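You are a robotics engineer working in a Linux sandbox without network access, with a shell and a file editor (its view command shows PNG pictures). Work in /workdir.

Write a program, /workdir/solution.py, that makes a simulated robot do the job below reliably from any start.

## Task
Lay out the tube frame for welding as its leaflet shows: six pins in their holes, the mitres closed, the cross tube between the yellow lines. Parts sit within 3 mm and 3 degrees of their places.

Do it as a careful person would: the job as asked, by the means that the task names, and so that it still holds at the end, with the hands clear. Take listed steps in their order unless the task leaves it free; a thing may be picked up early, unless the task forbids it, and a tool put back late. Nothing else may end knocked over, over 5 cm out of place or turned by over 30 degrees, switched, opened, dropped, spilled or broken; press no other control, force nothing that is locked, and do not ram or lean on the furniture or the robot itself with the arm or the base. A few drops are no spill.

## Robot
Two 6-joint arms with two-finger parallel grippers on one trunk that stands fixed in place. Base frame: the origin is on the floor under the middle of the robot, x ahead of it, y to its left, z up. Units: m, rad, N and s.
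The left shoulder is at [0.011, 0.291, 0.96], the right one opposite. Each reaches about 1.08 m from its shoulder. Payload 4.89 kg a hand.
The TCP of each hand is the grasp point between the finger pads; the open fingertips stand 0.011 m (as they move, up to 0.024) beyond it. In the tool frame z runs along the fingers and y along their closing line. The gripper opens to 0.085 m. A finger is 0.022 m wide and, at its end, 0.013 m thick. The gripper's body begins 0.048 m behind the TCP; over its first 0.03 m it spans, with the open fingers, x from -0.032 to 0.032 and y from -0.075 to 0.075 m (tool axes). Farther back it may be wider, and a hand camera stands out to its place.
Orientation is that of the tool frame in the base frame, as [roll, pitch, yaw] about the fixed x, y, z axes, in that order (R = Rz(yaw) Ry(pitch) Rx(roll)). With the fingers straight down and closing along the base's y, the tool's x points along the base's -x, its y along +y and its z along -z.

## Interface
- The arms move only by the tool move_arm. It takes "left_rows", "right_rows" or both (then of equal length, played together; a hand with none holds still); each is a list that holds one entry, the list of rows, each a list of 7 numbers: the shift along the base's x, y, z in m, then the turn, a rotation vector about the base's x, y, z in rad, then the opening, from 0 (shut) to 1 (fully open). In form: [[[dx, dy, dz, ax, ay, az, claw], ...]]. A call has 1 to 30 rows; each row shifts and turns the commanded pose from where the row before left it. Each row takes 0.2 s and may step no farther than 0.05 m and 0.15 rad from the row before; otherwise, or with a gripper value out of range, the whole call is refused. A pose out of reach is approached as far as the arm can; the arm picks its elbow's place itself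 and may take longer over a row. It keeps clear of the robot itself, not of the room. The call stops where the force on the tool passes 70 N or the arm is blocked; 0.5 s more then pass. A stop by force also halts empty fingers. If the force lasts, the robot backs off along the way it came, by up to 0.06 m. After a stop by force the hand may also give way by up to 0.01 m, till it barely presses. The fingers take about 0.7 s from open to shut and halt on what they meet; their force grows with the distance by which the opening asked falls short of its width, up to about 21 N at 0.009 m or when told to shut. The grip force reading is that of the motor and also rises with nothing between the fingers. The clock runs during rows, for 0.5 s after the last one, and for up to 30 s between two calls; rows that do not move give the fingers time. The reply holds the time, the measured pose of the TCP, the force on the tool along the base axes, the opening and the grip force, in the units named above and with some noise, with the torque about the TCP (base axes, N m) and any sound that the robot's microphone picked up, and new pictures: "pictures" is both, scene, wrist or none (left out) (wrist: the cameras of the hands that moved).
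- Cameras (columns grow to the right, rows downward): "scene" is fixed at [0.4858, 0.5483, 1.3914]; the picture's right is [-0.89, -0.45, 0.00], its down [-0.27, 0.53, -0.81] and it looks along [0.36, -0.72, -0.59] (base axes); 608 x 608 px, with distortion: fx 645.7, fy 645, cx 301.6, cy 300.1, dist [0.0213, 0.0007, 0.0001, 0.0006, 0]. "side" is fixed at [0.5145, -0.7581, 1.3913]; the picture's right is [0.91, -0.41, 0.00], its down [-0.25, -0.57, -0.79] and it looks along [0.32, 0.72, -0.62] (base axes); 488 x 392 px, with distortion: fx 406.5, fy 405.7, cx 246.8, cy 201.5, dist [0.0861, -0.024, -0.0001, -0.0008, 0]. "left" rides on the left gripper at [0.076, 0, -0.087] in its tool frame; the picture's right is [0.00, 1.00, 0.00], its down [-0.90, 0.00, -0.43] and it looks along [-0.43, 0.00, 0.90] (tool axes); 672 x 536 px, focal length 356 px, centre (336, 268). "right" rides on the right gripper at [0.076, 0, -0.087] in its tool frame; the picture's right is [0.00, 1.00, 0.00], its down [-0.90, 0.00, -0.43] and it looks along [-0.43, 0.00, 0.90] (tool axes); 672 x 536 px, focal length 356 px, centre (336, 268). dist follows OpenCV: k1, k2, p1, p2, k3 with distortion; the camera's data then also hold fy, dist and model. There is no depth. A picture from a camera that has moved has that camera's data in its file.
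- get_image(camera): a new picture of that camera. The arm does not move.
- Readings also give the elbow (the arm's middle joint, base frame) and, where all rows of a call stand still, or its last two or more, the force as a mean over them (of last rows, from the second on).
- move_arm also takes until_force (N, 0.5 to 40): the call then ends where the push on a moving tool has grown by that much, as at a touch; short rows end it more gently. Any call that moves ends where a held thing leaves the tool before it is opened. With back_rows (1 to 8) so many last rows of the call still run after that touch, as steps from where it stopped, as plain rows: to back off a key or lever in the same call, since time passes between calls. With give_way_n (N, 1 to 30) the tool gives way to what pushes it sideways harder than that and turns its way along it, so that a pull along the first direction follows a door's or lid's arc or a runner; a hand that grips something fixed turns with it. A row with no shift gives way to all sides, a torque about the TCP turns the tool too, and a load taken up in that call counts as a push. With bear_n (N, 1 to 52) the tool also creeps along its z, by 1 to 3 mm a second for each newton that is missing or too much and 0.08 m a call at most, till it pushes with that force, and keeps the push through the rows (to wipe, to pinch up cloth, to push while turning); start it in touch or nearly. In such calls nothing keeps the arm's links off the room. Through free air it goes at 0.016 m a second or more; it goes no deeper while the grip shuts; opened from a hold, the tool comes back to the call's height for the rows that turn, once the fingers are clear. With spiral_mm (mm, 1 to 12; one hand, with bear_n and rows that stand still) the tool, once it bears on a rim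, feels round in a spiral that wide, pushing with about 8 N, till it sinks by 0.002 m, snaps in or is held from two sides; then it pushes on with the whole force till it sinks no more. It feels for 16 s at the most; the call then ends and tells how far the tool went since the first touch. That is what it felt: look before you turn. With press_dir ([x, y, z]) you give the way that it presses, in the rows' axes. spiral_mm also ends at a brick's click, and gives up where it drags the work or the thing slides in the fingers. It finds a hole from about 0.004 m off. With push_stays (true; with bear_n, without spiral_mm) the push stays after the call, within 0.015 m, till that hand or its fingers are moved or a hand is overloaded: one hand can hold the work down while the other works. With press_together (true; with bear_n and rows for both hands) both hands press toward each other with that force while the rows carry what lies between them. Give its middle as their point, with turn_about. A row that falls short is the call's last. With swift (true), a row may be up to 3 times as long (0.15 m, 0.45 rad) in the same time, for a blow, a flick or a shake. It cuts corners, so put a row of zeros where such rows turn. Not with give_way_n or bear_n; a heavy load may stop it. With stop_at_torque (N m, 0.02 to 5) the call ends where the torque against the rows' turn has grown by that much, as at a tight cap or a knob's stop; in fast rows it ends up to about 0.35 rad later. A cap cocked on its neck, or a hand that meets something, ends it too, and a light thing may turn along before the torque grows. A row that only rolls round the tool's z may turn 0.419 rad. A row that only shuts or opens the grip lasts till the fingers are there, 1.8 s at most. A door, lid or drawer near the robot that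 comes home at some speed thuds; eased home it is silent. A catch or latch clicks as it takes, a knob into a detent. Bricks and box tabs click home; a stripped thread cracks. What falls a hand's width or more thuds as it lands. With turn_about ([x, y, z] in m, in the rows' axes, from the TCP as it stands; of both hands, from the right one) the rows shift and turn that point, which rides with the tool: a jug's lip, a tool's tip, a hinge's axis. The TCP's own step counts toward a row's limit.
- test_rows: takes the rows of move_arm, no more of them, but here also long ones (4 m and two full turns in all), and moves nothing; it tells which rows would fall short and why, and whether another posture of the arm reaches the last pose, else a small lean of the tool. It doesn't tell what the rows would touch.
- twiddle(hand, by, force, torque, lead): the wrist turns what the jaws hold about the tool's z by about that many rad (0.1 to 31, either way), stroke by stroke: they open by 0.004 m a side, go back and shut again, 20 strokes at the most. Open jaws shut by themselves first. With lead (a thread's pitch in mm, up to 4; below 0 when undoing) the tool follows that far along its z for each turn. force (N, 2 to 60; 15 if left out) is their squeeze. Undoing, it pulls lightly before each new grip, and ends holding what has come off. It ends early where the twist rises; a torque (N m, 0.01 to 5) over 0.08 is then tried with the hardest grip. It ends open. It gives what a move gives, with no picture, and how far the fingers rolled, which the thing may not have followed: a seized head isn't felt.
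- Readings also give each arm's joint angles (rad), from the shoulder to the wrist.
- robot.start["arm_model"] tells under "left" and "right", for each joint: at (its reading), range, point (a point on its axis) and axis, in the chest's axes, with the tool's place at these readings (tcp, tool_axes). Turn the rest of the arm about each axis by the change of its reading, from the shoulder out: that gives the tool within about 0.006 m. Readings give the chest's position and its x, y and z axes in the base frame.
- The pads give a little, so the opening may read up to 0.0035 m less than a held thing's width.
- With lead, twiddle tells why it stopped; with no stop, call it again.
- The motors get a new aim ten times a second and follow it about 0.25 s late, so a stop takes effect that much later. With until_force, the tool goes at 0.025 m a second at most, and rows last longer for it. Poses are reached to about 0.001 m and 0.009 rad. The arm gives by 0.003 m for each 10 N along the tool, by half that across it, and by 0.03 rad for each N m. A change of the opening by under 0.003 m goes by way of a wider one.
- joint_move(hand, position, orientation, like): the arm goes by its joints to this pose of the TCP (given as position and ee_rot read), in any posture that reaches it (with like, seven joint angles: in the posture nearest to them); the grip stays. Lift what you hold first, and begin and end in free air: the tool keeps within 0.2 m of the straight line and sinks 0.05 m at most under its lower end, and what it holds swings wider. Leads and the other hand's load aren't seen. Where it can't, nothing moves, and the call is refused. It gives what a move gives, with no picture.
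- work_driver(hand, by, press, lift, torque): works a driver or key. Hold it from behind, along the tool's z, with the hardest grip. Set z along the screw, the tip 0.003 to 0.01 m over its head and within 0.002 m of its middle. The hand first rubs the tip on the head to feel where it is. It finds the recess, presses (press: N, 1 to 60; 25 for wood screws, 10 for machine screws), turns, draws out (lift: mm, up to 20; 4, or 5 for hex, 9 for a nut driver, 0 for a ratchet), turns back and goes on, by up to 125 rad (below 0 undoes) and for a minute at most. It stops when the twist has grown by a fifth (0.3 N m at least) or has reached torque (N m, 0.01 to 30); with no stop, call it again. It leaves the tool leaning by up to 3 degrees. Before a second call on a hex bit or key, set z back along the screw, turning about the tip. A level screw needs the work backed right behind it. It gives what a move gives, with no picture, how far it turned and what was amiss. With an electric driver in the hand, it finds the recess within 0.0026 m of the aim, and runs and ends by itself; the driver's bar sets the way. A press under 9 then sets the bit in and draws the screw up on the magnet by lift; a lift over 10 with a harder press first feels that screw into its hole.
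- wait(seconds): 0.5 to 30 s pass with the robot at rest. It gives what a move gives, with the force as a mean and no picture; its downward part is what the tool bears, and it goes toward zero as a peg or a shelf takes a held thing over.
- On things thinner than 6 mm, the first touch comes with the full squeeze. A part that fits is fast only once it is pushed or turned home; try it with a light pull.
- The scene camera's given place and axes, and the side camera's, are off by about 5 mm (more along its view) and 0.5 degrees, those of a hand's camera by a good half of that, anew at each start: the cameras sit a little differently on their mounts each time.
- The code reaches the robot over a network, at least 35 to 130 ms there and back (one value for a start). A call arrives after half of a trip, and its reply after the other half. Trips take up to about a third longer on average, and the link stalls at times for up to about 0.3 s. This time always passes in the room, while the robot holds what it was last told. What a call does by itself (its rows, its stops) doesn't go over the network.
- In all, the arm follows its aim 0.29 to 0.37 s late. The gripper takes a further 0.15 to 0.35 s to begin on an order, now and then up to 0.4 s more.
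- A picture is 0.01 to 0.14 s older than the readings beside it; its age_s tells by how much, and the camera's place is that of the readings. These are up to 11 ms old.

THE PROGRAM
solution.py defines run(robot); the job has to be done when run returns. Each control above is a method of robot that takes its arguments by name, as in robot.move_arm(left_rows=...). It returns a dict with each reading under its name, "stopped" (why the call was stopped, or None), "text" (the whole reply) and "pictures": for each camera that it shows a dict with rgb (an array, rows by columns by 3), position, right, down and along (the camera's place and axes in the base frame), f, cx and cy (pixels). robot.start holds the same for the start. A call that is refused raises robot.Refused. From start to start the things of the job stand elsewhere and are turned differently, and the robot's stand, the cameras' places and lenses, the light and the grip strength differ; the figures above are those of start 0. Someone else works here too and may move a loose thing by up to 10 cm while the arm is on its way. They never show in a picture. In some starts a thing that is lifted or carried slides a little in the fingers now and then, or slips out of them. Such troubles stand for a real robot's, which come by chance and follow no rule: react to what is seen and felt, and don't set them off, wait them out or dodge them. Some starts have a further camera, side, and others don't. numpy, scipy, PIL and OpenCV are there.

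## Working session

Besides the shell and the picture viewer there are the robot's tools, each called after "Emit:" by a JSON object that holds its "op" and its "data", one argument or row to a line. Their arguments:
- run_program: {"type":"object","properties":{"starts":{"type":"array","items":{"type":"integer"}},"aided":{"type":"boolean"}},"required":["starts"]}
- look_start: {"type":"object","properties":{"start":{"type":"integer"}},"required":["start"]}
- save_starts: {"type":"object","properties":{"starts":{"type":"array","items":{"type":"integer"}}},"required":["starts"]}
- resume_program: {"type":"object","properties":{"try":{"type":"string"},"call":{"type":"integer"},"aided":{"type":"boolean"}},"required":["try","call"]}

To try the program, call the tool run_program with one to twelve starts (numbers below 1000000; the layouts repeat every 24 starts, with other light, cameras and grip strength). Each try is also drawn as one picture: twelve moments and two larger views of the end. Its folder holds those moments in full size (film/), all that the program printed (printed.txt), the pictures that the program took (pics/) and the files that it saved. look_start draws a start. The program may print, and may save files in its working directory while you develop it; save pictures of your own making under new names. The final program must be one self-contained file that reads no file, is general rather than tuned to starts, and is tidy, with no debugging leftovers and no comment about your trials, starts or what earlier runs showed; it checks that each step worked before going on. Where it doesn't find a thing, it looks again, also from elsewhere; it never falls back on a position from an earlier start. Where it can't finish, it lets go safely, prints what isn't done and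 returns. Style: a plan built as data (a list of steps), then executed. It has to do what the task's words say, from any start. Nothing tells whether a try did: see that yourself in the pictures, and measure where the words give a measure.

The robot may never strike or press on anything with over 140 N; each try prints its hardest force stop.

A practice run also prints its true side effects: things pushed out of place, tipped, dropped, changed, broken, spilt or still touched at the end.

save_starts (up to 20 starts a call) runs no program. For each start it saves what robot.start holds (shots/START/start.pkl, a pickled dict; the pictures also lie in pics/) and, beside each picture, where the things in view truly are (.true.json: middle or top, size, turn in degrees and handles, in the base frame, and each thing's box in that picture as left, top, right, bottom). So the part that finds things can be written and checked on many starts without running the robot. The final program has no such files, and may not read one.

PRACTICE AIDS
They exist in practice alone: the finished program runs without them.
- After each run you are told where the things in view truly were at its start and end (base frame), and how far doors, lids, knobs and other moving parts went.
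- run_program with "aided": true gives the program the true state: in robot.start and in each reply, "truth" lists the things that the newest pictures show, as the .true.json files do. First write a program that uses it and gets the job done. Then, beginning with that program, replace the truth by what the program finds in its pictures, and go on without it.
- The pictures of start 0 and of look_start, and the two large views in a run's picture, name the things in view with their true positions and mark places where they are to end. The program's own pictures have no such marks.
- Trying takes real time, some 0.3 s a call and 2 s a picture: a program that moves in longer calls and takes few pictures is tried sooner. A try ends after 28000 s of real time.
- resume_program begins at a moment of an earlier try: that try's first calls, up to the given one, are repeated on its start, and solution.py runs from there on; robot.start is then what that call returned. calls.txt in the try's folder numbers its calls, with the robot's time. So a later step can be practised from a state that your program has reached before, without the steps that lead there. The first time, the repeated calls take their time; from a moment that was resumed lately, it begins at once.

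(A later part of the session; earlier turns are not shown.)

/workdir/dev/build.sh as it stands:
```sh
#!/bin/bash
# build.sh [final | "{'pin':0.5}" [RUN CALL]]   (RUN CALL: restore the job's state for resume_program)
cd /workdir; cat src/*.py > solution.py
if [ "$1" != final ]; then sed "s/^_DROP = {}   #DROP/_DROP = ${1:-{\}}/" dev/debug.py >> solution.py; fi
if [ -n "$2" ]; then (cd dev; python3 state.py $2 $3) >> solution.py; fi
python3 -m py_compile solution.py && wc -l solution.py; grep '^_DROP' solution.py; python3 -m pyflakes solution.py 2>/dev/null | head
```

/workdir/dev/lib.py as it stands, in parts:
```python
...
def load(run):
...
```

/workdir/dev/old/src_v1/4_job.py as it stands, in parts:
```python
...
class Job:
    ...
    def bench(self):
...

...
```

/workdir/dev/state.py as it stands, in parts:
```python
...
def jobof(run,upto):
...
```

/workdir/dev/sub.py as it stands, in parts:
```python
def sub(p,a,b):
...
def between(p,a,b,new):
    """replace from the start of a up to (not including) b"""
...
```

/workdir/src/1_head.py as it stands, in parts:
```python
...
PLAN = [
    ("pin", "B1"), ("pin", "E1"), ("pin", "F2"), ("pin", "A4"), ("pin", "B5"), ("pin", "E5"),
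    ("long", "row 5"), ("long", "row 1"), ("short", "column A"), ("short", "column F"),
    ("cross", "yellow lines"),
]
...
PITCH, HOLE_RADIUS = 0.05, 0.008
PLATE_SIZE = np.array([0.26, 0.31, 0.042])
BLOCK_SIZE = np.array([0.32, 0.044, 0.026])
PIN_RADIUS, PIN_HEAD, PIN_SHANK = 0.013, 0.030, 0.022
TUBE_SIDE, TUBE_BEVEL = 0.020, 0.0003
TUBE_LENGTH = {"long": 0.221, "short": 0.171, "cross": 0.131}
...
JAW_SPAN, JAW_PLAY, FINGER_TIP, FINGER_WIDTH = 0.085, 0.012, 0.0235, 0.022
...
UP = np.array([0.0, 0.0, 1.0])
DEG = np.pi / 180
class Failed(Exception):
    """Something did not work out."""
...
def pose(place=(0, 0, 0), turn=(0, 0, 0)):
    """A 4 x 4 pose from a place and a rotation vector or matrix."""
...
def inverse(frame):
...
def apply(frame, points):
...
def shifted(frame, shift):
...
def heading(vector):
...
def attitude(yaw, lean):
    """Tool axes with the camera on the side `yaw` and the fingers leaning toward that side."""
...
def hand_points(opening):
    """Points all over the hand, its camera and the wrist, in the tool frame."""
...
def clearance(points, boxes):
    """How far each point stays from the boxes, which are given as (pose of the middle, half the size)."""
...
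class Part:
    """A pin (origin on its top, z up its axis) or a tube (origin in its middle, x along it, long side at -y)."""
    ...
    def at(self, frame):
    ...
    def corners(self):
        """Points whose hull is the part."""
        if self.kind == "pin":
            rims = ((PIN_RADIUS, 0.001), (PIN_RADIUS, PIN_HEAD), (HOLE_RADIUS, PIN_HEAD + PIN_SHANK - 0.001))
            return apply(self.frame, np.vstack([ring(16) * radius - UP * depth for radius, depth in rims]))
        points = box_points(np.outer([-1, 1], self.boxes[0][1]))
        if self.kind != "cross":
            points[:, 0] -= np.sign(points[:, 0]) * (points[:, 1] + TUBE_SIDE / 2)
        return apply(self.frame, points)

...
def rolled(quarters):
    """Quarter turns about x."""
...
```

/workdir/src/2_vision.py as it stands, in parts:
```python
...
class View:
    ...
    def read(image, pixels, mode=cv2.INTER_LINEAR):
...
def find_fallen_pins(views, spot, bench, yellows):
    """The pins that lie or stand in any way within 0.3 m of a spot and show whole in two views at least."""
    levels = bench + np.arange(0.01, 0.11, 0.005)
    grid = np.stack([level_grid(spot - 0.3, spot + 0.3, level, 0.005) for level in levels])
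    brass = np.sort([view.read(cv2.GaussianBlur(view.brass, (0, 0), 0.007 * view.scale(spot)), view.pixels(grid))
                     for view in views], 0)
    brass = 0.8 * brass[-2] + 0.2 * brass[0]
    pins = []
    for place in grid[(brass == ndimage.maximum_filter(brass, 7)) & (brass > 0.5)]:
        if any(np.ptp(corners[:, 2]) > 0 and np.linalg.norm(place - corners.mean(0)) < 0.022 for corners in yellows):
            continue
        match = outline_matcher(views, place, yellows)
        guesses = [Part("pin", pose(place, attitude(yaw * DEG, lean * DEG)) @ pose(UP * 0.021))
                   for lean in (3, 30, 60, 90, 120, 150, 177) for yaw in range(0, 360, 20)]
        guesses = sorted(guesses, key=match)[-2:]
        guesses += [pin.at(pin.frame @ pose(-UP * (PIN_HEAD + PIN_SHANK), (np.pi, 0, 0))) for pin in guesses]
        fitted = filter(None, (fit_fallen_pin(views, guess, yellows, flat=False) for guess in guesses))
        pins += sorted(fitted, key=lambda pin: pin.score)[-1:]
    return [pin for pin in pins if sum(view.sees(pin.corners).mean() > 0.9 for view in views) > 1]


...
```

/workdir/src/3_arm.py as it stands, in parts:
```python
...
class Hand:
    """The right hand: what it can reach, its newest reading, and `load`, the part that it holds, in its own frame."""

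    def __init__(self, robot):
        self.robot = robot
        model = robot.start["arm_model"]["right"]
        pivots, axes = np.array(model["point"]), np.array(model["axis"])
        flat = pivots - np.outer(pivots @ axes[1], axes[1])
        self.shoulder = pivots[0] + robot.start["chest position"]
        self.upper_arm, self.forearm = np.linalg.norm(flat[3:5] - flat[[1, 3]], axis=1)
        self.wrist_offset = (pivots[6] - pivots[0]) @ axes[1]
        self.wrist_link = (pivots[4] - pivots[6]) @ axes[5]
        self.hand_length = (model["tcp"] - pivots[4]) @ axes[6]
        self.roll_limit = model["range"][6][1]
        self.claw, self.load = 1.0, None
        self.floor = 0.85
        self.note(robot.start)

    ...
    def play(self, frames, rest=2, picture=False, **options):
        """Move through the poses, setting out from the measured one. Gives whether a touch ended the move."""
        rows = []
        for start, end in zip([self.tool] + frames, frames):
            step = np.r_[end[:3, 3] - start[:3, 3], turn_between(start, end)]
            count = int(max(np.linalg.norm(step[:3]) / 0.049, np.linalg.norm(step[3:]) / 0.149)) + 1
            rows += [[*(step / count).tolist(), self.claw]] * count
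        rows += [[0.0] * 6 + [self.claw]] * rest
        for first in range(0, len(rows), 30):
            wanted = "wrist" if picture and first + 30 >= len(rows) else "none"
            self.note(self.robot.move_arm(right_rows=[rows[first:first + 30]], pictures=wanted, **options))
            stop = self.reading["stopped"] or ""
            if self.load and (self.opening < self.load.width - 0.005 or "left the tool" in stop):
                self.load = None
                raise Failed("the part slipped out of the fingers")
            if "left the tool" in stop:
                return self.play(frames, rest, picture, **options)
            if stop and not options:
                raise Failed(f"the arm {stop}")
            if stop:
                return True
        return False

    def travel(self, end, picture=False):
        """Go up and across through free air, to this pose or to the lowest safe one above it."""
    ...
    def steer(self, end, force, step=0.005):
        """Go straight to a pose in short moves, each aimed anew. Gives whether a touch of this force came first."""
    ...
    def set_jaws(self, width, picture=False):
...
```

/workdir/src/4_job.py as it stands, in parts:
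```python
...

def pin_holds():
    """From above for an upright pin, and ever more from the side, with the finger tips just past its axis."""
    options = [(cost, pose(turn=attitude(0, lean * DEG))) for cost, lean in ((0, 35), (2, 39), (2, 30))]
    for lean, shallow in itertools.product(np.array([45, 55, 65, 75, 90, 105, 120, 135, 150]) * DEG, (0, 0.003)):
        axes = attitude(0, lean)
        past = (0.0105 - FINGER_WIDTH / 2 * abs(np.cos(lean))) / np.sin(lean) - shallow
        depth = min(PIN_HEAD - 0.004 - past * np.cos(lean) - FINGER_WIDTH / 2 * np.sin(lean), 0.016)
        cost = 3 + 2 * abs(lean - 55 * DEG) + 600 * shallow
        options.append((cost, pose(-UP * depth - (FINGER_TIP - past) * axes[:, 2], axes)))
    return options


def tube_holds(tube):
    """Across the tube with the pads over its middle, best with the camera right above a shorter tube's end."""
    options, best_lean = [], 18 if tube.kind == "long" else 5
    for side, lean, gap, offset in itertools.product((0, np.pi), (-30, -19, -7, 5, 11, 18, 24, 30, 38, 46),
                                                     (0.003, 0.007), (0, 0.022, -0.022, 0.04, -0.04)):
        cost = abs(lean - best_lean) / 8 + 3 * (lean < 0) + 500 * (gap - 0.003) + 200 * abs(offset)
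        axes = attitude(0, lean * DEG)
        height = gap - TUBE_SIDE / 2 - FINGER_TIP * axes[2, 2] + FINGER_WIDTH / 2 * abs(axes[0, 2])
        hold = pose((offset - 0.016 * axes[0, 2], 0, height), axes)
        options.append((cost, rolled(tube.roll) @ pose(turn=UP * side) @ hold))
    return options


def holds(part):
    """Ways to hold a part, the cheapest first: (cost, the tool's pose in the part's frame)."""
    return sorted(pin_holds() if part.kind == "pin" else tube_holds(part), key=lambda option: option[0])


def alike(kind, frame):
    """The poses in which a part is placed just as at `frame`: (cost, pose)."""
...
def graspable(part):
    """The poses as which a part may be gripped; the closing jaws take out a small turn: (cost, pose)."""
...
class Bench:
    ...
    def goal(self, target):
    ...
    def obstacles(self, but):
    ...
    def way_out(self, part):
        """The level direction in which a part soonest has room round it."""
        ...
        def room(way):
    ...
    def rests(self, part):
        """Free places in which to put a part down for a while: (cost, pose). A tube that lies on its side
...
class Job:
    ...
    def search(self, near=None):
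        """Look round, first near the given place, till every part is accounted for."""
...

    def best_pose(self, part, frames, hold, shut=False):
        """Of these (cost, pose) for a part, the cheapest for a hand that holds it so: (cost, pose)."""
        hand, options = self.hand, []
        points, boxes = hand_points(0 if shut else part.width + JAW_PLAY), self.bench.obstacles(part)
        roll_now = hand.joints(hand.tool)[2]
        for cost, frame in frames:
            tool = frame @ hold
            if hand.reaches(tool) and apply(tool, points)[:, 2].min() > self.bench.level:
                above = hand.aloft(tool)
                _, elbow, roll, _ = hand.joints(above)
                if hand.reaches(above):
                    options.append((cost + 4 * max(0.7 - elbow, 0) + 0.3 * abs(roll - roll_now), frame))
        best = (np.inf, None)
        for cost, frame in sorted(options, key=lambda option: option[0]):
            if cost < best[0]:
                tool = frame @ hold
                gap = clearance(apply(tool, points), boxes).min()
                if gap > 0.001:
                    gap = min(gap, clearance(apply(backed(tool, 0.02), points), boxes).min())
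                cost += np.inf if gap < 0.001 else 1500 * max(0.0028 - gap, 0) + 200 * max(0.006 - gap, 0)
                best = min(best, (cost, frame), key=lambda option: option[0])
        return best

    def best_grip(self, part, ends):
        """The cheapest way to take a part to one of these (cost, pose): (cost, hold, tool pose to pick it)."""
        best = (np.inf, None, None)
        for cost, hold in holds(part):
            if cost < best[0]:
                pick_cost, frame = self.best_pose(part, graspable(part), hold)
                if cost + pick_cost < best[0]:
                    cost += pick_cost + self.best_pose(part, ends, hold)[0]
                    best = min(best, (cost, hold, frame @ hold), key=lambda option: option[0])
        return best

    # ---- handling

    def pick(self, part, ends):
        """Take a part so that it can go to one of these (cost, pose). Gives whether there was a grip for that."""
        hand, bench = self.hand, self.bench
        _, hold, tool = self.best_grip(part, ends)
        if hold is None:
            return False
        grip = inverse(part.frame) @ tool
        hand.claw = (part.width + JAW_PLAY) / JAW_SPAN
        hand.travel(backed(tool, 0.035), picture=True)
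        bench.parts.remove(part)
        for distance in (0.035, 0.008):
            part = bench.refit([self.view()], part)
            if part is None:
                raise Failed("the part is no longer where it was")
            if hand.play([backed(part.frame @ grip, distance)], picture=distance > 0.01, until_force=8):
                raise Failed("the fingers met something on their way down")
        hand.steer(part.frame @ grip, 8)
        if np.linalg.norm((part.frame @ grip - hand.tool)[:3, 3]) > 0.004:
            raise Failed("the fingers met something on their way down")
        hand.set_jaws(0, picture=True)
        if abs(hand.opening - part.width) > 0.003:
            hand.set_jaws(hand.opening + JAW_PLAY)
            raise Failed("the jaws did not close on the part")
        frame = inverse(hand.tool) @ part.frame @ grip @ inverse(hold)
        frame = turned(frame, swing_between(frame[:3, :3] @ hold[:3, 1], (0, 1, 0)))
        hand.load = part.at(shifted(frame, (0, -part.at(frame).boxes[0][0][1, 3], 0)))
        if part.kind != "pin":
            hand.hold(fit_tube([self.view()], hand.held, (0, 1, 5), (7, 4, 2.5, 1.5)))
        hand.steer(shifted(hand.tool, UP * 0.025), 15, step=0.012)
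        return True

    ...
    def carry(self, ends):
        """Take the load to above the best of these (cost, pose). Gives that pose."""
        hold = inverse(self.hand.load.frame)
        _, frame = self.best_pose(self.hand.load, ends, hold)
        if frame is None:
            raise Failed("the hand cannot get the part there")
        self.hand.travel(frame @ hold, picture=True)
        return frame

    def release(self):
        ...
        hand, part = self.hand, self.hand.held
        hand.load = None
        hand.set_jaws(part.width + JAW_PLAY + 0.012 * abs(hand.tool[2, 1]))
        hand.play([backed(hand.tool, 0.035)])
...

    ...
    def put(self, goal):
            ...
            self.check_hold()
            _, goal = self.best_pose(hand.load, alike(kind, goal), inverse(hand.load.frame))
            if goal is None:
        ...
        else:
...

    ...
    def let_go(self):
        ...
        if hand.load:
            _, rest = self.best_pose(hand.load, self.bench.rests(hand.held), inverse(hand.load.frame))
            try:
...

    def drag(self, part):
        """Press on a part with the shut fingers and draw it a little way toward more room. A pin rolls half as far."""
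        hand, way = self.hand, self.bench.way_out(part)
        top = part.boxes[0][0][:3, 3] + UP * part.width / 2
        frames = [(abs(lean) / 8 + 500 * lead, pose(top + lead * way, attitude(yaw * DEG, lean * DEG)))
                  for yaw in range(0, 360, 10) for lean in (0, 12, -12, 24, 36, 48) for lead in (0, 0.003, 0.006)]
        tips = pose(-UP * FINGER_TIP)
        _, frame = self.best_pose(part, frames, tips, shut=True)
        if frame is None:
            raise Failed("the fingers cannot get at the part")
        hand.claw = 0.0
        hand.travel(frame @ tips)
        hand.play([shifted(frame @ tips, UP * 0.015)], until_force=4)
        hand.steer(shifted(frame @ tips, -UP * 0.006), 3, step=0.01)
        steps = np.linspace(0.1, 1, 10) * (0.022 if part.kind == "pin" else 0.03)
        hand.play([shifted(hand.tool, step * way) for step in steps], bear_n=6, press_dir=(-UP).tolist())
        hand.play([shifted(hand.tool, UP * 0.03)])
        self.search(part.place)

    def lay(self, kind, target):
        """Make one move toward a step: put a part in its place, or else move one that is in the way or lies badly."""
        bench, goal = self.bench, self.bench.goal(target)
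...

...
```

```bash
cd /workdir; cat dev/debug.py dev/state.py dev/sub.py dev/log.py dev/v2.py; cat dev/lib.py; ls runs
```

```text
# ================= development logging (not part of the program) =================
import pickle as _pickle, sys as _sys, traceback as _tb, time as _time, random as _random
_run, _LOG, _JOB = run, [], []
_DROP = {}   #DROP
_dropped = set()
class _Spy:
    def __init__(s, robot): s.r=robot; s.start=robot.start; s.Refused=robot.Refused; s.n=0; s.rnd=_random.Random(str(robot.start['right_position'])+str(_DROP))
    def __getattr__(s, name):
        def call(**k):
            st=[f for f in _tb.extract_stack()[:-1] if f.name not in ('play','run','<module>','call','g','<genexpr>','<listcomp>')]
            names=[f.name for f in st]; fake=False
            J=_JOB[0] if _JOB else None
            if name=='move_arm' and J and J.hand.load and 'carry' in names and 'right_rows' in k:
                rows=k['right_rows'][0]; key=tuple(J.bench.open_steps(PLAN)[:1])
                moving=[i for i,r in enumerate(rows) if abs(r[0])+abs(r[1])>1e-3]
                if len(moving)>3 and key not in _dropped:
                    _dropped.add(key)
                    if s.rnd.random()<_DROP.get(J.hand.load.kind,0):
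                        i=s.rnd.choice(moving); rows=[list(r) for r in rows[:i+4]]
                        for r in rows[i:]: r[6]=J.hand.load.width/JAW_SPAN+0.1
                        k['right_rows']=[rows[:28]+[[0]*6+[rows[-1][6]]]*2]; k['pictures']='wrist'; fake=True
            t0=_time.time(); r=getattr(s.r,name)(**k); s.n+=1
            if fake: r=dict(r,stopped='DEV the held thing left the tool')
            e={a:b for a,b in r.items() if a not in('pictures',) and not a.startswith(('left_','chest'))}
            e['pictures']={c:{a:b for a,b in p.items() if a!='rgb'} for c,p in r.get('pictures',{}).items()}
            e.update(n=s.n,name=name,args=k,where=[f'{f.name}:{f.lineno}' for f in st[-4:]],wall=(t0,_time.time()))
            if J and J.hand.load: e['load']=J.hand.load.frame.copy()
            _LOG.append(e); return r
        return call
def _note(tag,**k): _LOG.append(dict(note=tag,**k))
def _wrap(cls,name):
    f=getattr(cls,name)
    def g(self,*a,**k):
        J=_JOB[0]; t0=_time.time(); before=_plain(J.bench.parts) if name=='update' else None
        try: out=f(self,*a,**k)
        except Exception as ex:
            _note(name,args=[_plain(x) for x in a] if name in('lay',) else [],error=repr(ex)); raise
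        if name=='refit' and len(a[0])>1: return out
        _note(name,args=[_plain(x) for x in a] if name in('lay','update') else [],out=_plain(J.hand.load) if name in('pick','check_hold') else _plain(out),plate=J.bench and J.bench.plate,block=J.bench and J.bench.block,fix=J.fix,before=before,
              loose=_plain(J.bench.parts) if name in('update','lay') else None,took=_time.time()-t0); return out
    setattr(cls,name,g)
def _plain(x):
    if isinstance(x,Part): return dict(vars(x))
    if isinstance(x,View): return 'view'
    if isinstance(x,(list,tuple)): return [_plain(y) for y in x]
    return x
for _c in (Job,Bench):
    for _n in ('locate_plate','update','refit','pick','check_hold','lay','drag'):
        if hasattr(_c,_n): _wrap(_c,_n)
_init=Job.__init__
def _i(self,robot): _init(self,robot); _JOB[:]=[self]
Job.__init__=_i
def run(robot):
    try: _run(_Spy(robot))
    finally:
        st={a:b for a,b in robot.start.items() if a!='pictures'}
        _pickle.dump([st]+_LOG,open('log.pkl','wb'))
from lib import *
import base64
def state(run,upto):
    st,L=load(run); n=0; S=None
    for e in L:
        n=e.get('n',n)
        if n>upto: break
        if e.get('loose') is not None: S=e
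    return st,S
def jobof(run,upto):
    st,S=state(run,upto)
    class R: start=dict(st)
    j=Job(R); j.fix=S['fix']; j.bench=Bench(S['plate']); j.bench.block=S['block']; j.bench.parts=[Part(p['kind'],p['frame'],p['score']) for p in S['loose']]; j.hand.floor=j.bench.headroom()
    return j
if __name__=='__main__':
    st,S=state(sys.argv[1],int(sys.argv[2]))
    d=dict(start={k:v for k,v in st.items() if k in('arm_model','chest position')},fix=S['fix'].tolist(),plate=S['plate'].tolist(),block=None if S['block'] is None else S['block'].tolist(),parts=[(p['kind'],p['frame'].tolist()) for p in S['loose']])
    import json
    print("import json as _json\n_ST=_json.loads(%r)"%json.dumps(d,default=lambda a:np.asarray(a).tolist()))
    print('''def _lp(self):
    self.fix=np.array(_ST['fix']); self.bench=Bench(np.array(_ST['plate'])); self.bench.block=_ST['block'] and np.array(_ST['block'])
    self.bench.parts=[Part(k,np.array(f)) for k,f in _ST['parts']]; self.hand.floor=self.bench.headroom()
    _note('locate_plate',args=[],out=None,plate=self.bench.plate,fix=self.fix)
    s=self.search
    def first(near=None):
        self.search=s
        if self.bench.missing(): s(self.hand.tool[:3,3])
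    self.search=first
Job.locate_plate=_lp
_run2=run
def run(robot):
    robot.start=dict(robot.start,**_ST['start']); _run2(robot)''')
def sub(p,a,b):
    s=open(p).read(); assert s.count(a)==1,(p,a,s.count(a)); open(p,'w').write(s.replace(a,b))
def between(p,a,b,new):
    """replace from the start of a up to (not including) b"""
    s=open(p).read(); assert s.count(a)==1,(p,a,s.count(a)); i=s.index(a); j=s.index(b,i+1) if b else len(s); open(p,'w').write(s[:i]+new+s[j:])
V='/workdir/src/2_vision.py'; J='/workdir/src/4_job.py'; A='/workdir/src/3_arm.py'; H='/workdir/src/1_head.py'
from lib import *
# log.py RUN [from to] [notes]
st,L=load(sys.argv[1]); a,b=(int(sys.argv[2]),int(sys.argv[3])) if len(sys.argv)>3 else (0,9999); notes=sys.argv[-1]=='notes'
n=0
def f(x,k=1000,d=1): return '['+' '.join(f'{v*k:.{d}f}' for v in x)+']'
def P(x):
    if isinstance(x,dict) and 'frame' in x: return f"{x['kind']}{f(x['frame'][:3,3])}h{np.degrees(heading(x['frame'][:,2 if x['kind']=='pin' else 0])):.1f}/t{np.degrees(np.arccos(np.clip(x['frame'][2,2],-1,1))):.1f}({x['score']:.2f})"
    if isinstance(x,np.ndarray) and x.shape==(4,4): return f(x[:3,3])+f'h{np.degrees(heading(x[:,0])):.2f}'
    if isinstance(x,list): return ' '.join(P(y) for y in x)
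    return str(x)
for e in L:
    n=e.get('n',n)
    if not a<=n<=b: continue
    if 'note' in e:
        if notes and e['note'] in('refit','pick','check_hold') : continue
        if e['note']=='update' and 'error' not in e:
            near=lambda p,Q:any(p['kind']==q['kind'] and np.linalg.norm(p['frame'][:3,3]-q['frame'][:3,3])<0.0015 for q in Q)
            print(n,f"  # update {e['took']:.0f}s n={len(e['loose'])} gone:",P([p for p in e['before'] if not near(p,e['loose'])]),'new:',P([p for p in e['loose'] if not near(p,e['before'])]) if e['before'] else ' '.join(f"{p['kind']}{p['score']:.2f}" for p in e['loose'])); continue
        print(n,'  #',e['note'],P(e['args']),'->',e.get('error') or P(e['out']), P(e['plate']) if e['note']=='locate_plate' and 'plate' in e else ''); continue
    if 'right_position' not in e: print(n,e['name']); continue
    if notes and 'left the tool' not in (e['stopped'] or ''): continue
    T=toolof(e); s=f"{n} {e['t']:.0f}s {'/'.join(w.split(':')[0] for w in e['where'][-2:])} {f(T[:3,3])} y{np.degrees(heading(np.cross(UP,T[:3,1])))+180:.0f} l{np.degrees(np.arcsin(T[2,0])):.0f} F{f(e.get('right_mean force',e['right_wrist_force']),1)} o{e['right_opening']*1000:.1f}"
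    if e['stopped']: s+=' STOP '+('touch' if 'as much as' in e['stopped'] else e['stopped'][:70])
    if e['pictures']:
        s+=' PIC'
        for t in e.get('truth',[]):
            if t['name'] in KIND and np.linalg.norm(np.array(t['centre'])-T[:3,3])<0.04: s+=f" <{KIND[t['name']]} {f(np.array(t['centre'])-T[:3,3],1000,0)} y{t['yaw']:.0f} t{t['tilt']}>"
    print(s)
from lib import *
# usage: run n1,n2,... [cols scale]
run=sys.argv[1]; st,L=load(run); ns=[int(x) for x in sys.argv[2].split(',')]
ims=[]
for n in ns:
    im=rgbof(run,call(L,n))[:,:,::-1].copy(); cv2.putText(im,str(n),(5,20),0,0.7,(0,0,255),2); ims.append(im)
mont(ims,int(sys.argv[3]) if len(sys.argv)>3 else min(3,len(ims)),scale=float(sys.argv[4]) if len(sys.argv)>4 else 0.8)
import glob,pickle,time,sys
for f in sorted(glob.glob('/workdir/src/*.py')): exec(compile(open(f).read(),f,'exec'))
np.set_printoptions(suppress=True,linewidth=170,precision=4)
def rview(r,fix):
    return View(r['pictures']['right'],toolof(r),r['right_opening'],fix)
def draw(view,parts,im=None):
    im=view.rgb[:,:,::-1].astype('u1').copy() if im is None else im
    for t in parts:
        pts=ring(40)*0.013 if t.kind=='pin' else tube_outline(t.kind,0.004)[0]
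        for u in view.pixels(apply(t.frame,pts)): cv2.circle(im,(int(round(u[0])),int(round(u[1]))),0,(0,0,255),-1)
        u=view.pixels(t.place); cv2.putText(im,f'{t.kind} {t.score:.2f}',(int(u[0]),int(u[1])),0,0.4,(255,0,255))
    return im
def mont(ims,cols,out='/workdir/dev/a.png',scale=1):
    ims=list(ims)
    while len(ims)%cols: ims.append(ims[0]*0)
    M=np.vstack([np.hstack(ims[k:k+cols]) for k in range(0,len(ims),cols)])
    cv2.imwrite(out,cv2.resize(M,None,fx=scale,fy=scale,interpolation=cv2.INTER_AREA if scale<=1 else cv2.INTER_CUBIC))
KIND={'long mitred tube':'long','short mitred tube':'short','cross tube':'cross','locating pin':'pin'}
import os
def load(run):
    run=run if run.startswith('runs') else 'runs/'+run
    L=pickle.load(open(f'/workdir/{run}/log.pkl','rb'))
    for cam in ('right','left','scene','side'):
        fs=sorted(glob.glob(f'/workdir/{run}/pics/*_{cam}.png'),key=lambda f:int(os.path.basename(f).split('_')[0]))
        fs=[f for f in fs if not os.path.basename(f).startswith('000')]
        es=[e for e in L[1:] if cam in e.get('pictures',{})]
        for e,f in zip(es[::-1],fs[::-1]): e['pictures'][cam]['file']=f
    return L[0],L[1:]
def fixof(L):
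    n=[e for e in L if e.get('note')=='locate_plate' and 'fix' in e]; return (n[0]['plate'],n[0]['fix']) if n else (None,np.zeros(9))
def rgbof(run,e,cam='right'):
    run=run if run.startswith('runs') else 'runs/'+run
    return cv2.imread(e['pictures'][cam]['file'])[:,:,::-1].copy()
def lview(run,e,fix):
    r=dict(e); r['pictures']={'right':dict(e['pictures']['right'],rgb=rgbof(run,e))}; return rview(r,fix)
def toolof(r): return pose(r['right_position'],Rotation.from_euler('xyz',r['right_ee_rot']).as_matrix())
def call(L,n): return [e for e in L if e.get('n')==n][0]
002_start1
004_start0
005_start0
006_start0
007_start1
007_start11
007_start12
007_start13
007_start15
007_start17
007_start2
007_start21
007_start4
007_start6
007_start8
007_start9
008_start0
008_start15
008_start9
009_start0
010_start1
010_start2
010_start3
010_start4
010_start5
010_start6
010_start7
010_start8
011_start3
011_start5
012_start5
013_start3
013_start5
013_start7
014_start10
014_start5
014_start8
014_start9
015_start9
```

```bash
cd /workdir/dev; cat > /tmp/e1.py <<'EOF'
from sub import *
between(J,'def pin_holds():','def tube_holds','''def pin_holds():
    """By the head: from above for an upright pin, and ever more from the side, with the finger tips just past
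    its axis. A pin that lies hemmed in can be taken by its shank or by its two ends."""
    options = [(cost, pose(turn=attitude(0, lean * DEG)), 2 * PIN_RADIUS) for cost, lean in ((0, 35), (2, 39), (2, 30))]
    for lean, shallow in itertools.product(np.array([45, 55, 65, 75, 90, 105, 120, 135, 150]) * DEG, (0, 0.003)):
        axes = attitude(0, lean)
        past = (0.0105 - FINGER_WIDTH / 2 * abs(np.cos(lean))) / np.sin(lean) - shallow
        depth = min(PIN_HEAD - 0.004 - past * np.cos(lean) - FINGER_WIDTH / 2 * np.sin(lean), 0.016)
        cost = 3 + 2 * abs(lean - 55 * DEG) + 600 * shallow
        options.append((cost, pose(-UP * depth - (FINGER_TIP - past) * axes[:, 2], axes), 2 * PIN_RADIUS))
    for flip, lean in itertools.product((0, np.pi), (0, 20, -20, 35, -35)):
        level = pose(turn=attitude(0, 90 * DEG)) @ pose(turn=UP * flip)
        leaning = pose(turn=(0, lean * DEG, 0)) @ pose(-UP * (FINGER_TIP - 0.006))
        options.append((9 + abs(lean) / 20, pose(-UP * (0.045 + abs(lean) * 1e-4)) @ level @ leaning, 2 * HOLE_RADIUS))
    for quarter, aside in itertools.product((90, -90), (0, 0.003, -0.003)):
        level = pose(-UP * PIN_LENGTH / 2, attitude(0, 90 * DEG)) @ pose(turn=UP * quarter * DEG)
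        options.append((8 + 200 * abs(aside), level @ pose((aside, 0, -0.013)), PIN_LENGTH))
    return options


''')
sub(J,"options.append((cost, rolled(tube.roll) @ pose(turn=UP * side) @ hold))","options.append((cost, rolled(tube.roll) @ pose(turn=UP * side) @ hold, TUBE_SIDE))")
sub(J,"(cost, the tool's pose in the part's frame).","(cost, the tool's pose in the part's frame, the width gripped).")
sub(H,"PIN_RADIUS, PIN_HEAD, PIN_SHANK = 0.013, 0.030, 0.022\n","PIN_RADIUS, PIN_HEAD, PIN_SHANK, PIN_LENGTH = 0.013, 0.030, 0.022, 0.052\n")
for p in (H,V):
    s=open(p).read().replace('(PIN_HEAD + PIN_SHANK)','PIN_LENGTH').replace('PIN_HEAD + PIN_SHANK','PIN_LENGTH'); open(p,'w').write(s)
between(J,'    def best_pose(','        roll_now','''    def best_pose(self, part, frames, hold, jaws):
        """Of these (cost, pose) for a part, the cheapest for a hand so placed on it and so wide open: (cost, pose)."""
        hand, options = self.hand, []
        points, boxes = hand_points(jaws), self.bench.obstacles(part)
''')
between(J,'    def best_grip(','    # ---- handling','''    def best_end(self, ends):
        """Of these (cost, pose) for the load, the cheapest pose, or None if the hand can take it to none."""
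        hand = self.hand
        return self.best_pose(hand.load, ends, inverse(hand.load.frame), hand.grip + JAW_PLAY)[1]

    def best_grip(self, part, ends):
        """The cheapest way to take a part to one of these (cost, pose): (hold, width, tool pose to pick it) or None."""
        best, best_cost = None, np.inf
        for cost, hold, width in holds(part):
            if cost < best_cost:
                pick_cost, frame = self.best_pose(part, graspable(part), hold, width + JAW_PLAY)
                if cost + pick_cost < best_cost:
                    cost += pick_cost + self.best_pose(part, ends, hold, width + JAW_PLAY)[0]
                    if cost < best_cost:
                        best, best_cost = (hold, width, frame @ hold), cost
        return best

''')
sub(J,'''        _, hold, tool = self.best_grip(part, ends)
        if hold is None:
            return False
        grip = inverse(part.frame) @ tool
        hand.claw = (part.width + JAW_PLAY) / JAW_SPAN
''','''        way = self.best_grip(part, ends)
        if way is None:
            return False
        hold, hand.grip, tool = way
        grip = inverse(part.frame) @ tool
        hand.claw = (hand.grip + JAW_PLAY) / JAW_SPAN
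''')
sub(J,"if abs(hand.opening - part.width) > 0.003:","if abs(hand.opening - hand.grip) > 0.003:")
sub(J,"(0, -part.at(frame).boxes[0][0][1, 3], 0)","(0, -apply(frame @ hold, (0, 0, 0.012))[1], 0)")
sub(J,'''        hold = inverse(self.hand.load.frame)
        _, frame = self.best_pose(self.hand.load, ends, hold)
''','''        frame = self.best_end(ends)
''')
sub(J,"self.hand.travel(frame @ hold, picture=True)","self.hand.travel(frame @ inverse(self.hand.load.frame), picture=True)")
sub(J,"hand.set_jaws(part.width + JAW_PLAY + 0.012","hand.set_jaws(hand.grip + JAW_PLAY + 0.012")
sub(J,"_, goal = self.best_pose(hand.load, alike(kind, goal), inverse(hand.load.frame))","goal = self.best_end(alike(kind, goal))")
sub(J,"_, rest = self.best_pose(hand.load, self.bench.rests(hand.held), inverse(hand.load.frame))","rest = self.best_end(self.bench.rests(hand.held))")
sub(J,"self.best_pose(part, frames, tips, shut=True)","self.best_pose(part, frames, tips, 0.0)")
sub(A,"self.opening < self.load.width - 0.005","self.opening < self.grip - 0.005")
sub(A,"self.claw, self.load = 1.0, None","self.claw, self.load, self.grip = 1.0, None, 0.0")
sub(A,'''    """The right hand: what it can reach, its newest reading, and `load`, the part that it holds, in its own frame."""''','''    """The right hand: what it can reach, and its newest reading.

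    `load` is the part that it holds, in its own frame, and `grip` that part's width between the jaws."""''')
EOF
python3 /tmp/e1.py 2>&1 || (cd /workdir/dev; PYTHONPATH=. python3 /tmp/e1.py); ./build.sh; grep -n "best_grip" *.py | head
cat > t_stuck.py <<'EOF'
from state import *
rng=np.random.default_rng(int(sys.argv[1]) if len(sys.argv)>1 else 0)
res=[]; t0=time.time()
for run in ('014_start9','014_start10','014_start5','014_start8','013_start3','013_start7'):
    j=jobof(run,22); b=j.bench; base=list(b.parts)
    j.hand.tool=pose((0.75,0,0.9),attitude(0,0.5))
    n=0
    while n<int(sys.argv[2]):
        k=rng.integers(0,6); pins=[p for p in base if p.kind=='pin']
        parts=[p for p in base if p.kind!='pin']+pins[k+1:]+[Part('pin',b.goal(t)) for _,t in PLAN[:k]]
        a,c=pins[k].place,b.goal(PLAN[k][1])[:3,3]; xy=(a+(c-a)*rng.random())[:2]+rng.normal(0,0.05,2)
        loc=apply(inverse(b.plate),np.r_[xy,0]); on=(np.abs(loc[:2])<PLATE_SIZE[:2]/2).all()
        pin=Part('pin',pose(np.r_[xy,(b.plate[2,3] if on else b.level)+0.013],attitude(rng.uniform(0,7),90*DEG))@pose(UP*0.02))
        b.parts=parts+[pin]; boxes=b.obstacles(pin)[(2 if on else 1):]
        gap=lambda p:clearance(np.vstack([p.corners,p.spine]),boxes).min()
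        if gap(pin)<0: continue
        way=np.cross(UP,pin.frame[:3,2])*rng.choice([-1,1]); hit=False
        if not on:
            for s in range(50):
                q=pin.at(shifted(pin.frame,way*0.001))
                if gap(q)<0: hit=True; break
                pin=q
        b.parts=parts+[pin]; n+=1
        g=j.best_grip(pin,alike('pin',b.goal(PLAN[k][1]))); how='direct'
        if g is None:
            g=j.best_grip(pin,b.rests(pin)); how='none' if g is None else f'aside{g[1]*1000:.0f}'
        res.append((how,hit))
        if how=='none': print(run,k,pin.place,round(np.degrees(heading(pin.frame[:3,2]))),'plate y',round(b.plate[1,3],3),'block',b.block[:2,3],round(np.degrees(heading(b.block[:3,0]))),'gap',round(gap(pin),3),flush=True)
import collections; print(sorted(collections.Counter(res).items()),time.time()-t0)
EOF
timeout 550 python3 t_stuck.py 0 12
```

```text
Traceback (most recent call last):
  File "/tmp/e1.py", line 1, in <module>
    from sub import *
ModuleNotFoundError: No module named 'sub'
1470 solution.py
_DROP = {}
014_start9 2 [ 0.966  -0.2651  0.7531] -100 plate y 0.085 block [ 0.932  -0.2494] -102 gap 0.001
014_start9 5 [ 0.9239 -0.126   0.7531] -71 plate y 0.085 block [ 0.932  -0.2494] -102 gap 0.0
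014_start9 3 [0.9712 0.1189 0.7531] 136 plate y 0.085 block [ 0.932  -0.2494] -102 gap 0.047
014_start9 4 [1.0064 0.1739 0.7531] 34 plate y 0.085 block [ 0.932  -0.2494] -102 gap 0.044
014_start10 4 [0.9903 0.159  0.7529] -122 plate y 0.085 block [ 0.9445 -0.2918] 93 gap 0.064
014_start10 3 [0.9017 0.2536 0.7529] -7 plate y 0.085 block [ 0.9445 -0.2918] 93 gap 0.001
014_start5 4 [ 0.9437 -0.0658  0.7531] -171 plate y 0.085 block [ 0.9514 -0.2397] 88 gap 0.001
014_start5 5 [ 0.9895 -0.1054  0.7531] 131 plate y 0.085 block [ 0.9514 -0.2397] 88 gap 0.001
014_start5 4 [ 1.0708 -0.174   0.7531] -143 plate y 0.085 block [ 0.9514 -0.2397] 88 gap 0.087
014_start8 0 [ 1.0077 -0.033   0.7529] -30 plate y 0.085 block [ 0.9491 -0.2739] -98 gap 0.043
013_start3 4 [0.9878 0.0669 0.7529] 16 plate y 0.085 block [ 0.9545 -0.2544] -89 gap 0.02
013_start3 5 [ 1.0428 -0.0626  0.7529] -89 plate y 0.085 block [ 0.9545 -0.2544] -89 gap 0.066
013_start7 0 [ 0.8981 -0.3481  0.7528] 66 plate y 0.035 block [ 0.9338 -0.3105] 88 gap 0.0
013_start7 3 [0.9921 0.0392 0.7528] -65 plate y 0.035 block [ 0.9338 -0.3105] 88 gap 0.047
013_start7 4 [0.9294 0.1239 0.7528] -176 plate y 0.035 block [ 0.9338 -0.3105] 88 gap 0.013
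[(('aside16', False), 3), (('aside16', True), 1), (('aside26', False), 10), (('aside26', True), 4), (('aside52', False), 10), (('aside52', True), 1), (('direct', False), 26), (('direct', True), 2), (('none', False), 10), (('none', True), 5)] 255.2664189338684
```

```bash
cd /workdir/dev; cat > e.py <<'EOF'
from sub import *
sub(J,'''    for quarter, aside in itertools.product((90, -90), (0, 0.003, -0.003)):
        level = pose(-UP * PIN_LENGTH / 2, attitude(0, 90 * DEG)) @ pose(turn=UP * quarter * DEG)
        options.append((8 + 200 * abs(aside), level @ pose((aside, 0, -0.013)), PIN_LENGTH))
''','''    for quarter, aside, back in itertools.product((90, -90), (0, 0.003, -0.003), (0.013, 0.016)):
        level = pose(-UP * PIN_LENGTH / 2, attitude(0, 90 * DEG)) @ pose(turn=UP * quarter * DEG)
        options.append((200 * abs(aside) + 600 * back, level @ pose((aside, 0, -back)), PIN_LENGTH))
''')
between(J,'    def drag(','    def lay(','''    def drag(self, part):
        """Press on a part with the shut fingers' lowest edge and draw it a little way toward more room."""
        hand, way = self.hand, self.bench.way_out(part)
        top = part.boxes[0][0][:3, 3] + UP * part.width / 2
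        tools = []
        for yaw, lean, lead in itertools.product(range(0, 360, 10), (0, 12, -12, 24, 36, 48), (0, 0.003)):
            edge = pose((np.sign(lean) * 0.01, 0, -FINGER_TIP))
            tools.append((abs(lean) / 8 + 500 * lead, pose(top + lead * way, attitude(yaw * DEG, lean * DEG)) @ edge))
        _, tool = self.best_pose(part, tools, pose(), 0.0)
        if tool is None:
            raise Failed("the fingers cannot get at the part")
        hand.claw = 0.0
        hand.travel(tool)
        hand.play([shifted(tool, UP * 0.015)], until_force=4)
        if hand.steer(shifted(tool, -UP * 0.004), 2, step=0.01):
            steps = np.linspace(0.1, 1, 10) * (0.018 if part.kind == "pin" else 0.03)
            hand.play([shifted(hand.tool, step * way) for step in steps], bear_n=6, press_dir=(-UP).tolist())
        hand.play([shifted(hand.tool, UP * 0.03)])
        self.search(part.place)

''')
EOF
python3 e.py; ./build.sh "{}" 014_start9 75; python3 log.py 014_start9 55 80 notes | cut -c1-300
```

```text
1486 solution.py
_DROP = {}
61   # lay pin F2 -> None 
70 183s carry/travel [867.2 40.2 878.3] y190 l34 F[-0.2 0.6 0.0] o34.9 STOP DEV the held thing left the tool PIC
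70   # lay pin A4 -> Failed('the part slipped out of the fingers') 
75   # update 5s n=11 gone:  new: pin[912.3 -134.7 753.1]h-104.8/t90.0(0.91)
75   # lay pin A4 -> Failed('no grip reaches the part') 
80   # update 0s n=11 gone:  new: 
80   # lay pin A4 -> Failed('no grip reaches the part') 
```

Emit:
{"op": "resume_program", "data": {
  "try": "014_start9",
  "call": 75
}}

```text
start 9: the program ran to its end; ended at 769 s after 263 calls; force stops 0; side effects: none; picture: runs/016_start9/film.png
truly, at the start (base frame, m): locating pin middle [0.96, -0.117, 0.77], turned -102.0 degrees; locating pin middle [0.949, -0.17, 0.77], turned -102.0 degrees; locating pin middle [0.938, -0.223, 0.77], turned -102.0 degrees; locating pin middle [0.927, -0.275, 0.77], turned -102.0 degrees; locating pin middle [0.917, -0.328, 0.77], turned -102.0 degrees; locating pin middle [0.906, -0.381, 0.77], turned -102.0 degrees; long mitred tube middle [0.72, -0.101, 0.75], turned -178.0 degrees; short mitred tube middle [0.711, -0.194, 0.75], turned 160.0 degrees; short mitred tube middle [0.774, -0.325, 0.75], turned -12.0 degrees; long mitred tube middle [0.735, -0.399, 0.75], turned -10.0 degrees; cross tube middle [0.768, -0.26, 0.75], turned -2.0 degrees
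truly, at the end (base frame, m): locating pin middle [0.686, 0.16, 0.786], turned -82.0 degrees; locating pin middle [0.686, 0.01, 0.786], turned -82.0 degrees; locating pin middle [0.736, -0.04, 0.786], turned -82.0 degrees; locating pin middle [0.886, 0.01, 0.786], turned -164.0 degrees; locating pin middle [0.836, 0.21, 0.786], turned -12.0 degrees; locating pin middle [0.886, 0.16, 0.786], turned -71.0 degrees; long mitred tube middle [0.863, 0.085, 0.792], turned 90.0 degrees; short mitred tube middle [0.786, 0.185, 0.792], turned -180.0 degrees; short mitred tube middle [0.786, -0.015, 0.792], turned 0.0 degrees; long mitred tube middle [0.709, 0.085, 0.792], turned -90.0 degrees; cross tube middle [0.786, 0.085, 0.792], turned 180.0 degrees; black pin block middle [0.933, -0.249, 0.753], turned -102.0 degrees; new roll middle [0.766, 0.405, 0.758], turned -90.0 degrees; leaflet middle [1.148, 0.02, 0.873], turned -92.0 degrees; roll board middle [0.801, 0.405, 0.75], turned -90.0 degrees; new roll middle [0.846, 0.405, 0.758], turned -90.0 degrees
Looking again, because the part is no longer where it was.
The frame is laid out.
```

```bash
cd /workdir/dev; python3 log.py 016_start9 0 130 notes | cut -c1-260; ./build.sh "{}" 014_start10 45; python3 log.py 014_start10 30 46 notes | cut -c1-260
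```

```text
0   # locate_plate  -> None [785.9 85.0 782.1]h0.05
15   # lay pin A4 -> None 
30   # lay pin B5 -> None 
38   # update 5s n=11 gone: pin[912.3 -134.7 753.1]h-104.8/t90.0(0.00) new: pin[989.1 -68.4 753.1]h159.5/t90.0(0.92)
38   # drag  -> None 
38   # lay pin E5 -> None 
47   # update 0s n=11 gone: pin[989.1 -68.4 753.1]h159.5/t90.0(0.92) new: pin[986.0 -59.9 753.1]h158.9/t90.0(0.92)
47   # drag  -> None 
47   # lay pin E5 -> None 
56   # update 0s n=11 gone: pin[986.0 -59.9 753.1]h158.9/t90.0(0.92) new: pin[980.4 -51.6 753.1]h158.2/t90.0(0.92)
56   # drag  -> None 
56   # lay pin E5 -> None 
78   # update 5s n=11 gone:  new: pin[746.0 69.2 795.1]h-179.2/t90.0(0.87)
78   # lay pin E5 -> None 
94   # lay pin E5 -> None 
125   # lay long row 5 -> None 
127   # lay long row 1 -> Failed('the part is no longer where it was') 
1486 solution.py
_DROP = {}
31   # lay pin B1 -> None 
40 112s carry/travel [890.1 -165.6 877.7] y173 l35 F[0.2 -0.4 -0.3] o0.0 STOP stopped in row 8 (right hand): the held thing left the tool; the comma PIC
40   # lay pin E1 -> Failed('the part slipped out of the fingers') 
45   # update 9s n=11 gone: short[753.2 -223.2 749.9]h-179.2/t0.0(0.80) new: short[750.9 -222.0 749.9]h-178.1/t0.0(0.84) pin[851.4 -207.9 752.9]h60.0/t90.0(0.93)
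45   # lay pin E1 -> Failed('no grip reaches the part') 
```

Emit:
{"op": "resume_program", "data": {
  "try": "014_start10",
  "call": 45
}}

```text
start 10: the program ran to its end; ended at 726 s after 287 calls; force stops 0; side effects: none; picture: runs/017_start10/film.png
truly, at the start (base frame, m): locating pin middle [0.939, -0.156, 0.77], turned -87.0 degrees; locating pin middle [0.941, -0.21, 0.77], turned -87.0 degrees; locating pin middle [0.944, -0.264, 0.77], turned -87.0 degrees; locating pin middle [0.946, -0.318, 0.77], turned -87.0 degrees; locating pin middle [0.949, -0.372, 0.77], turned -87.0 degrees; locating pin middle [0.951, -0.426, 0.77], turned -87.0 degrees; long mitred tube middle [0.74, -0.171, 0.75], turned -178.0 degrees; short mitred tube middle [0.753, -0.223, 0.75], turned -179.0 degrees; short mitred tube middle [0.732, -0.336, 0.75], turned -1.0 degrees; long mitred tube middle [0.767, -0.4, 0.75], turned 10.0 degrees; cross tube middle [0.794, -0.289, 0.75], turned 9.0 degrees; new roll middle [0.766, 0.405, 0.758], turned -90.0 degrees
truly, at the end (base frame, m): locating pin middle [0.686, 0.16, 0.786], turned -58.0 degrees; locating pin middle [0.886, 0.01, 0.786], turned 66.0 degrees; locating pin middle [0.686, 0.01, 0.786], turned -68.0 degrees; locating pin middle [0.736, -0.04, 0.786], turned -68.0 degrees; locating pin middle [0.836, 0.21, 0.786], turned -7.0 degrees; locating pin middle [0.886, 0.16, 0.786], turned -51.0 degrees; long mitred tube middle [0.863, 0.085, 0.792], turned 90.0 degrees; short mitred tube middle [0.787, 0.185, 0.792], turned 180.0 degrees; short mitred tube middle [0.786, -0.014, 0.792], turned 0.0 degrees; long mitred tube middle [0.709, 0.085, 0.792], turned -90.0 degrees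; cross tube middle [0.786, 0.085, 0.792], turned -180.0 degrees; leaflet middle [1.11, -0.011, 0.873], turned -96.0 degrees; new roll middle [0.766, 0.405, 0.758], turned -90.0 degrees; roll board middle [0.801, 0.405, 0.75], turned -90.0 degrees; new roll middle [0.846, 0.405, 0.758], turned -90.0 degrees; black pin block middle [0.945, -0.291, 0.753], turned -87.0 degrees
Looking again, because the part has turned too far in the fingers.
The frame is laid out.
```

```bash
cd /workdir/dev; python3 log.py 017_start10 0 300 notes | cut -c1-260 | head -40
```

```text
0   # locate_plate  -> None [786.0 85.0 781.9]h-0.01
17   # lay pin E1 -> None 
32   # lay pin F2 -> None 
47   # lay pin A4 -> None 
62   # lay pin B5 -> None 
83   # update 5s n=11 gone: short[750.9 -222.0 749.9]h-178.1/t0.0(0.00) new: short[752.6 -221.7 749.9]h-178.3/t0.0(0.75) pin[746.1 84.4 794.9]h177.8/t90.0(0.86)
83   # lay pin E5 -> None 
98   # lay pin E5 -> None 
130   # lay long row 5 -> None 
163   # lay long row 1 -> None 
198   # lay short column A -> None 
207   # lay short column F -> Failed('the part has turned too far in the fingers') 
217   # update 3s n=11 gone: cross[793.7 -288.9 749.9]h9.0/t0.0(0.00) short[786.5 184.7 791.9]h180.0/t0.0(0.90) new: cross[794.2 -293.3 749.9]h5.9/t0.0(0.74) short[787.9 183.8 791.9]h-179.9/t0.0(0.86) short[755.4 -136.1 749.9]h-0.1/t0.0(0.86)
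252   # lay short column F -> None 
284   # lay cross yellow lines -> None 
287   # update 1s n=11 gone: short[787.9 183.8 791.9]h-179.9/t0.0(0.86) new: short[786.6 184.8 791.9]h-179.9/t0.0(0.89)
```

```bash
cd /workdir/dev; python3 log.py 017_start10 198 214 | cut -c1-260; python3 - <<'EOF'
from lib import *
st,L=load('017_start10'); print([e['n'] for e in L if e.get('pictures') and 198<=e['n']<=214])
EOF
```

```text
198 546s release/travel [780.6 185.8 875.0] y180 l18 F[0.1 -0.1 0.3] o32.4 PIC
198   # refit  -> short[786.5 184.7 791.9]h180.0/t0.0(0.90) 
198   # lay short column A -> None 
199 554s pick/travel [714.3 -335.4 875.9] y359 l5 F[0.0 -0.2 0.1] o32.4 PIC
199   # refit  -> short[731.6 -336.2 749.9]h-0.6/t0.0(0.86) 
200 558s lay/pick [711.9 -335.5 803.2] y359 l5 F[0.1 0.2 -0.5] o32.4 PIC
200   # refit  -> short[732.0 -336.2 749.9]h-0.7/t0.0(0.78) 
201 560s lay/pick [712.2 -336.7 775.3] y359 l5 F[-0.1 0.1 -0.1] o32.4
202 562s pick/steer [711.1 -335.9 771.2] y360 l5 F[-0.2 0.1 -0.0] o32.4
203 563s pick/steer [711.2 -336.2 767.1] y359 l5 F[0.1 -0.4 -0.3] o32.4
204 565s pick/set_jaws [711.3 -336.4 767.4] y359 l5 F[-0.2 -0.1 0.6] o20.2 PIC
205 567s pick/steer [711.0 -337.2 779.0] y359 l5 F[-0.3 0.1 -1.2] o20.2
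206 568s pick/steer [711.0 -335.8 792.9] y359 l5 F[-0.3 -0.1 -1.8] o20.2
206   # pick  -> short[-22.4 -0.1 15.5]h180.0/t174.7(0.77) 
207 573s carry/travel [765.1 -14.8 876.3] y360 l5 F[-0.3 0.3 -1.7] o20.2 PIC
207   # check_hold  -> short[-22.9 0.2 10.4]h179.5/t168.8(0.71) 
207   # lay short column F -> Failed('the part has turned too far in the fingers') 
208 576s let_go/travel [733.0 -136.2 873.5] y360 l5 F[-0.4 -0.6 -1.5] o20.2
209 581s complete/let_go [734.7 -136.2 767.1] y360 l5 F[0.8 0.2 1.3] o20.2 STOP touch
210 583s release/set_jaws [734.7 -136.2 767.2] y360 l5 F[0.2 -0.2 -0.1] o32.2
211 584s let_go/release [734.3 -136.5 802.6] y360 l5 F[-0.2 0.0 0.5] o32.2
212 586s release/travel [734.3 -137.1 876.9] y360 l5 F[-0.5 0.0 0.2] o32.2 PIC
213 587s complete/let_go [733.2 -137.5 906.6] y360 l5 F[-0.1 0.0 0.3] o32.2
214 588s let_go/travel [733.2 -137.5 906.5] y360 l5 F[0.2 -0.2 -0.2] o32.2
[198, 199, 200, 204, 207, 212]
```

```bash
cd /workdir/dev; ./build.sh
```

```text
1471 solution.py
_DROP = {}
```

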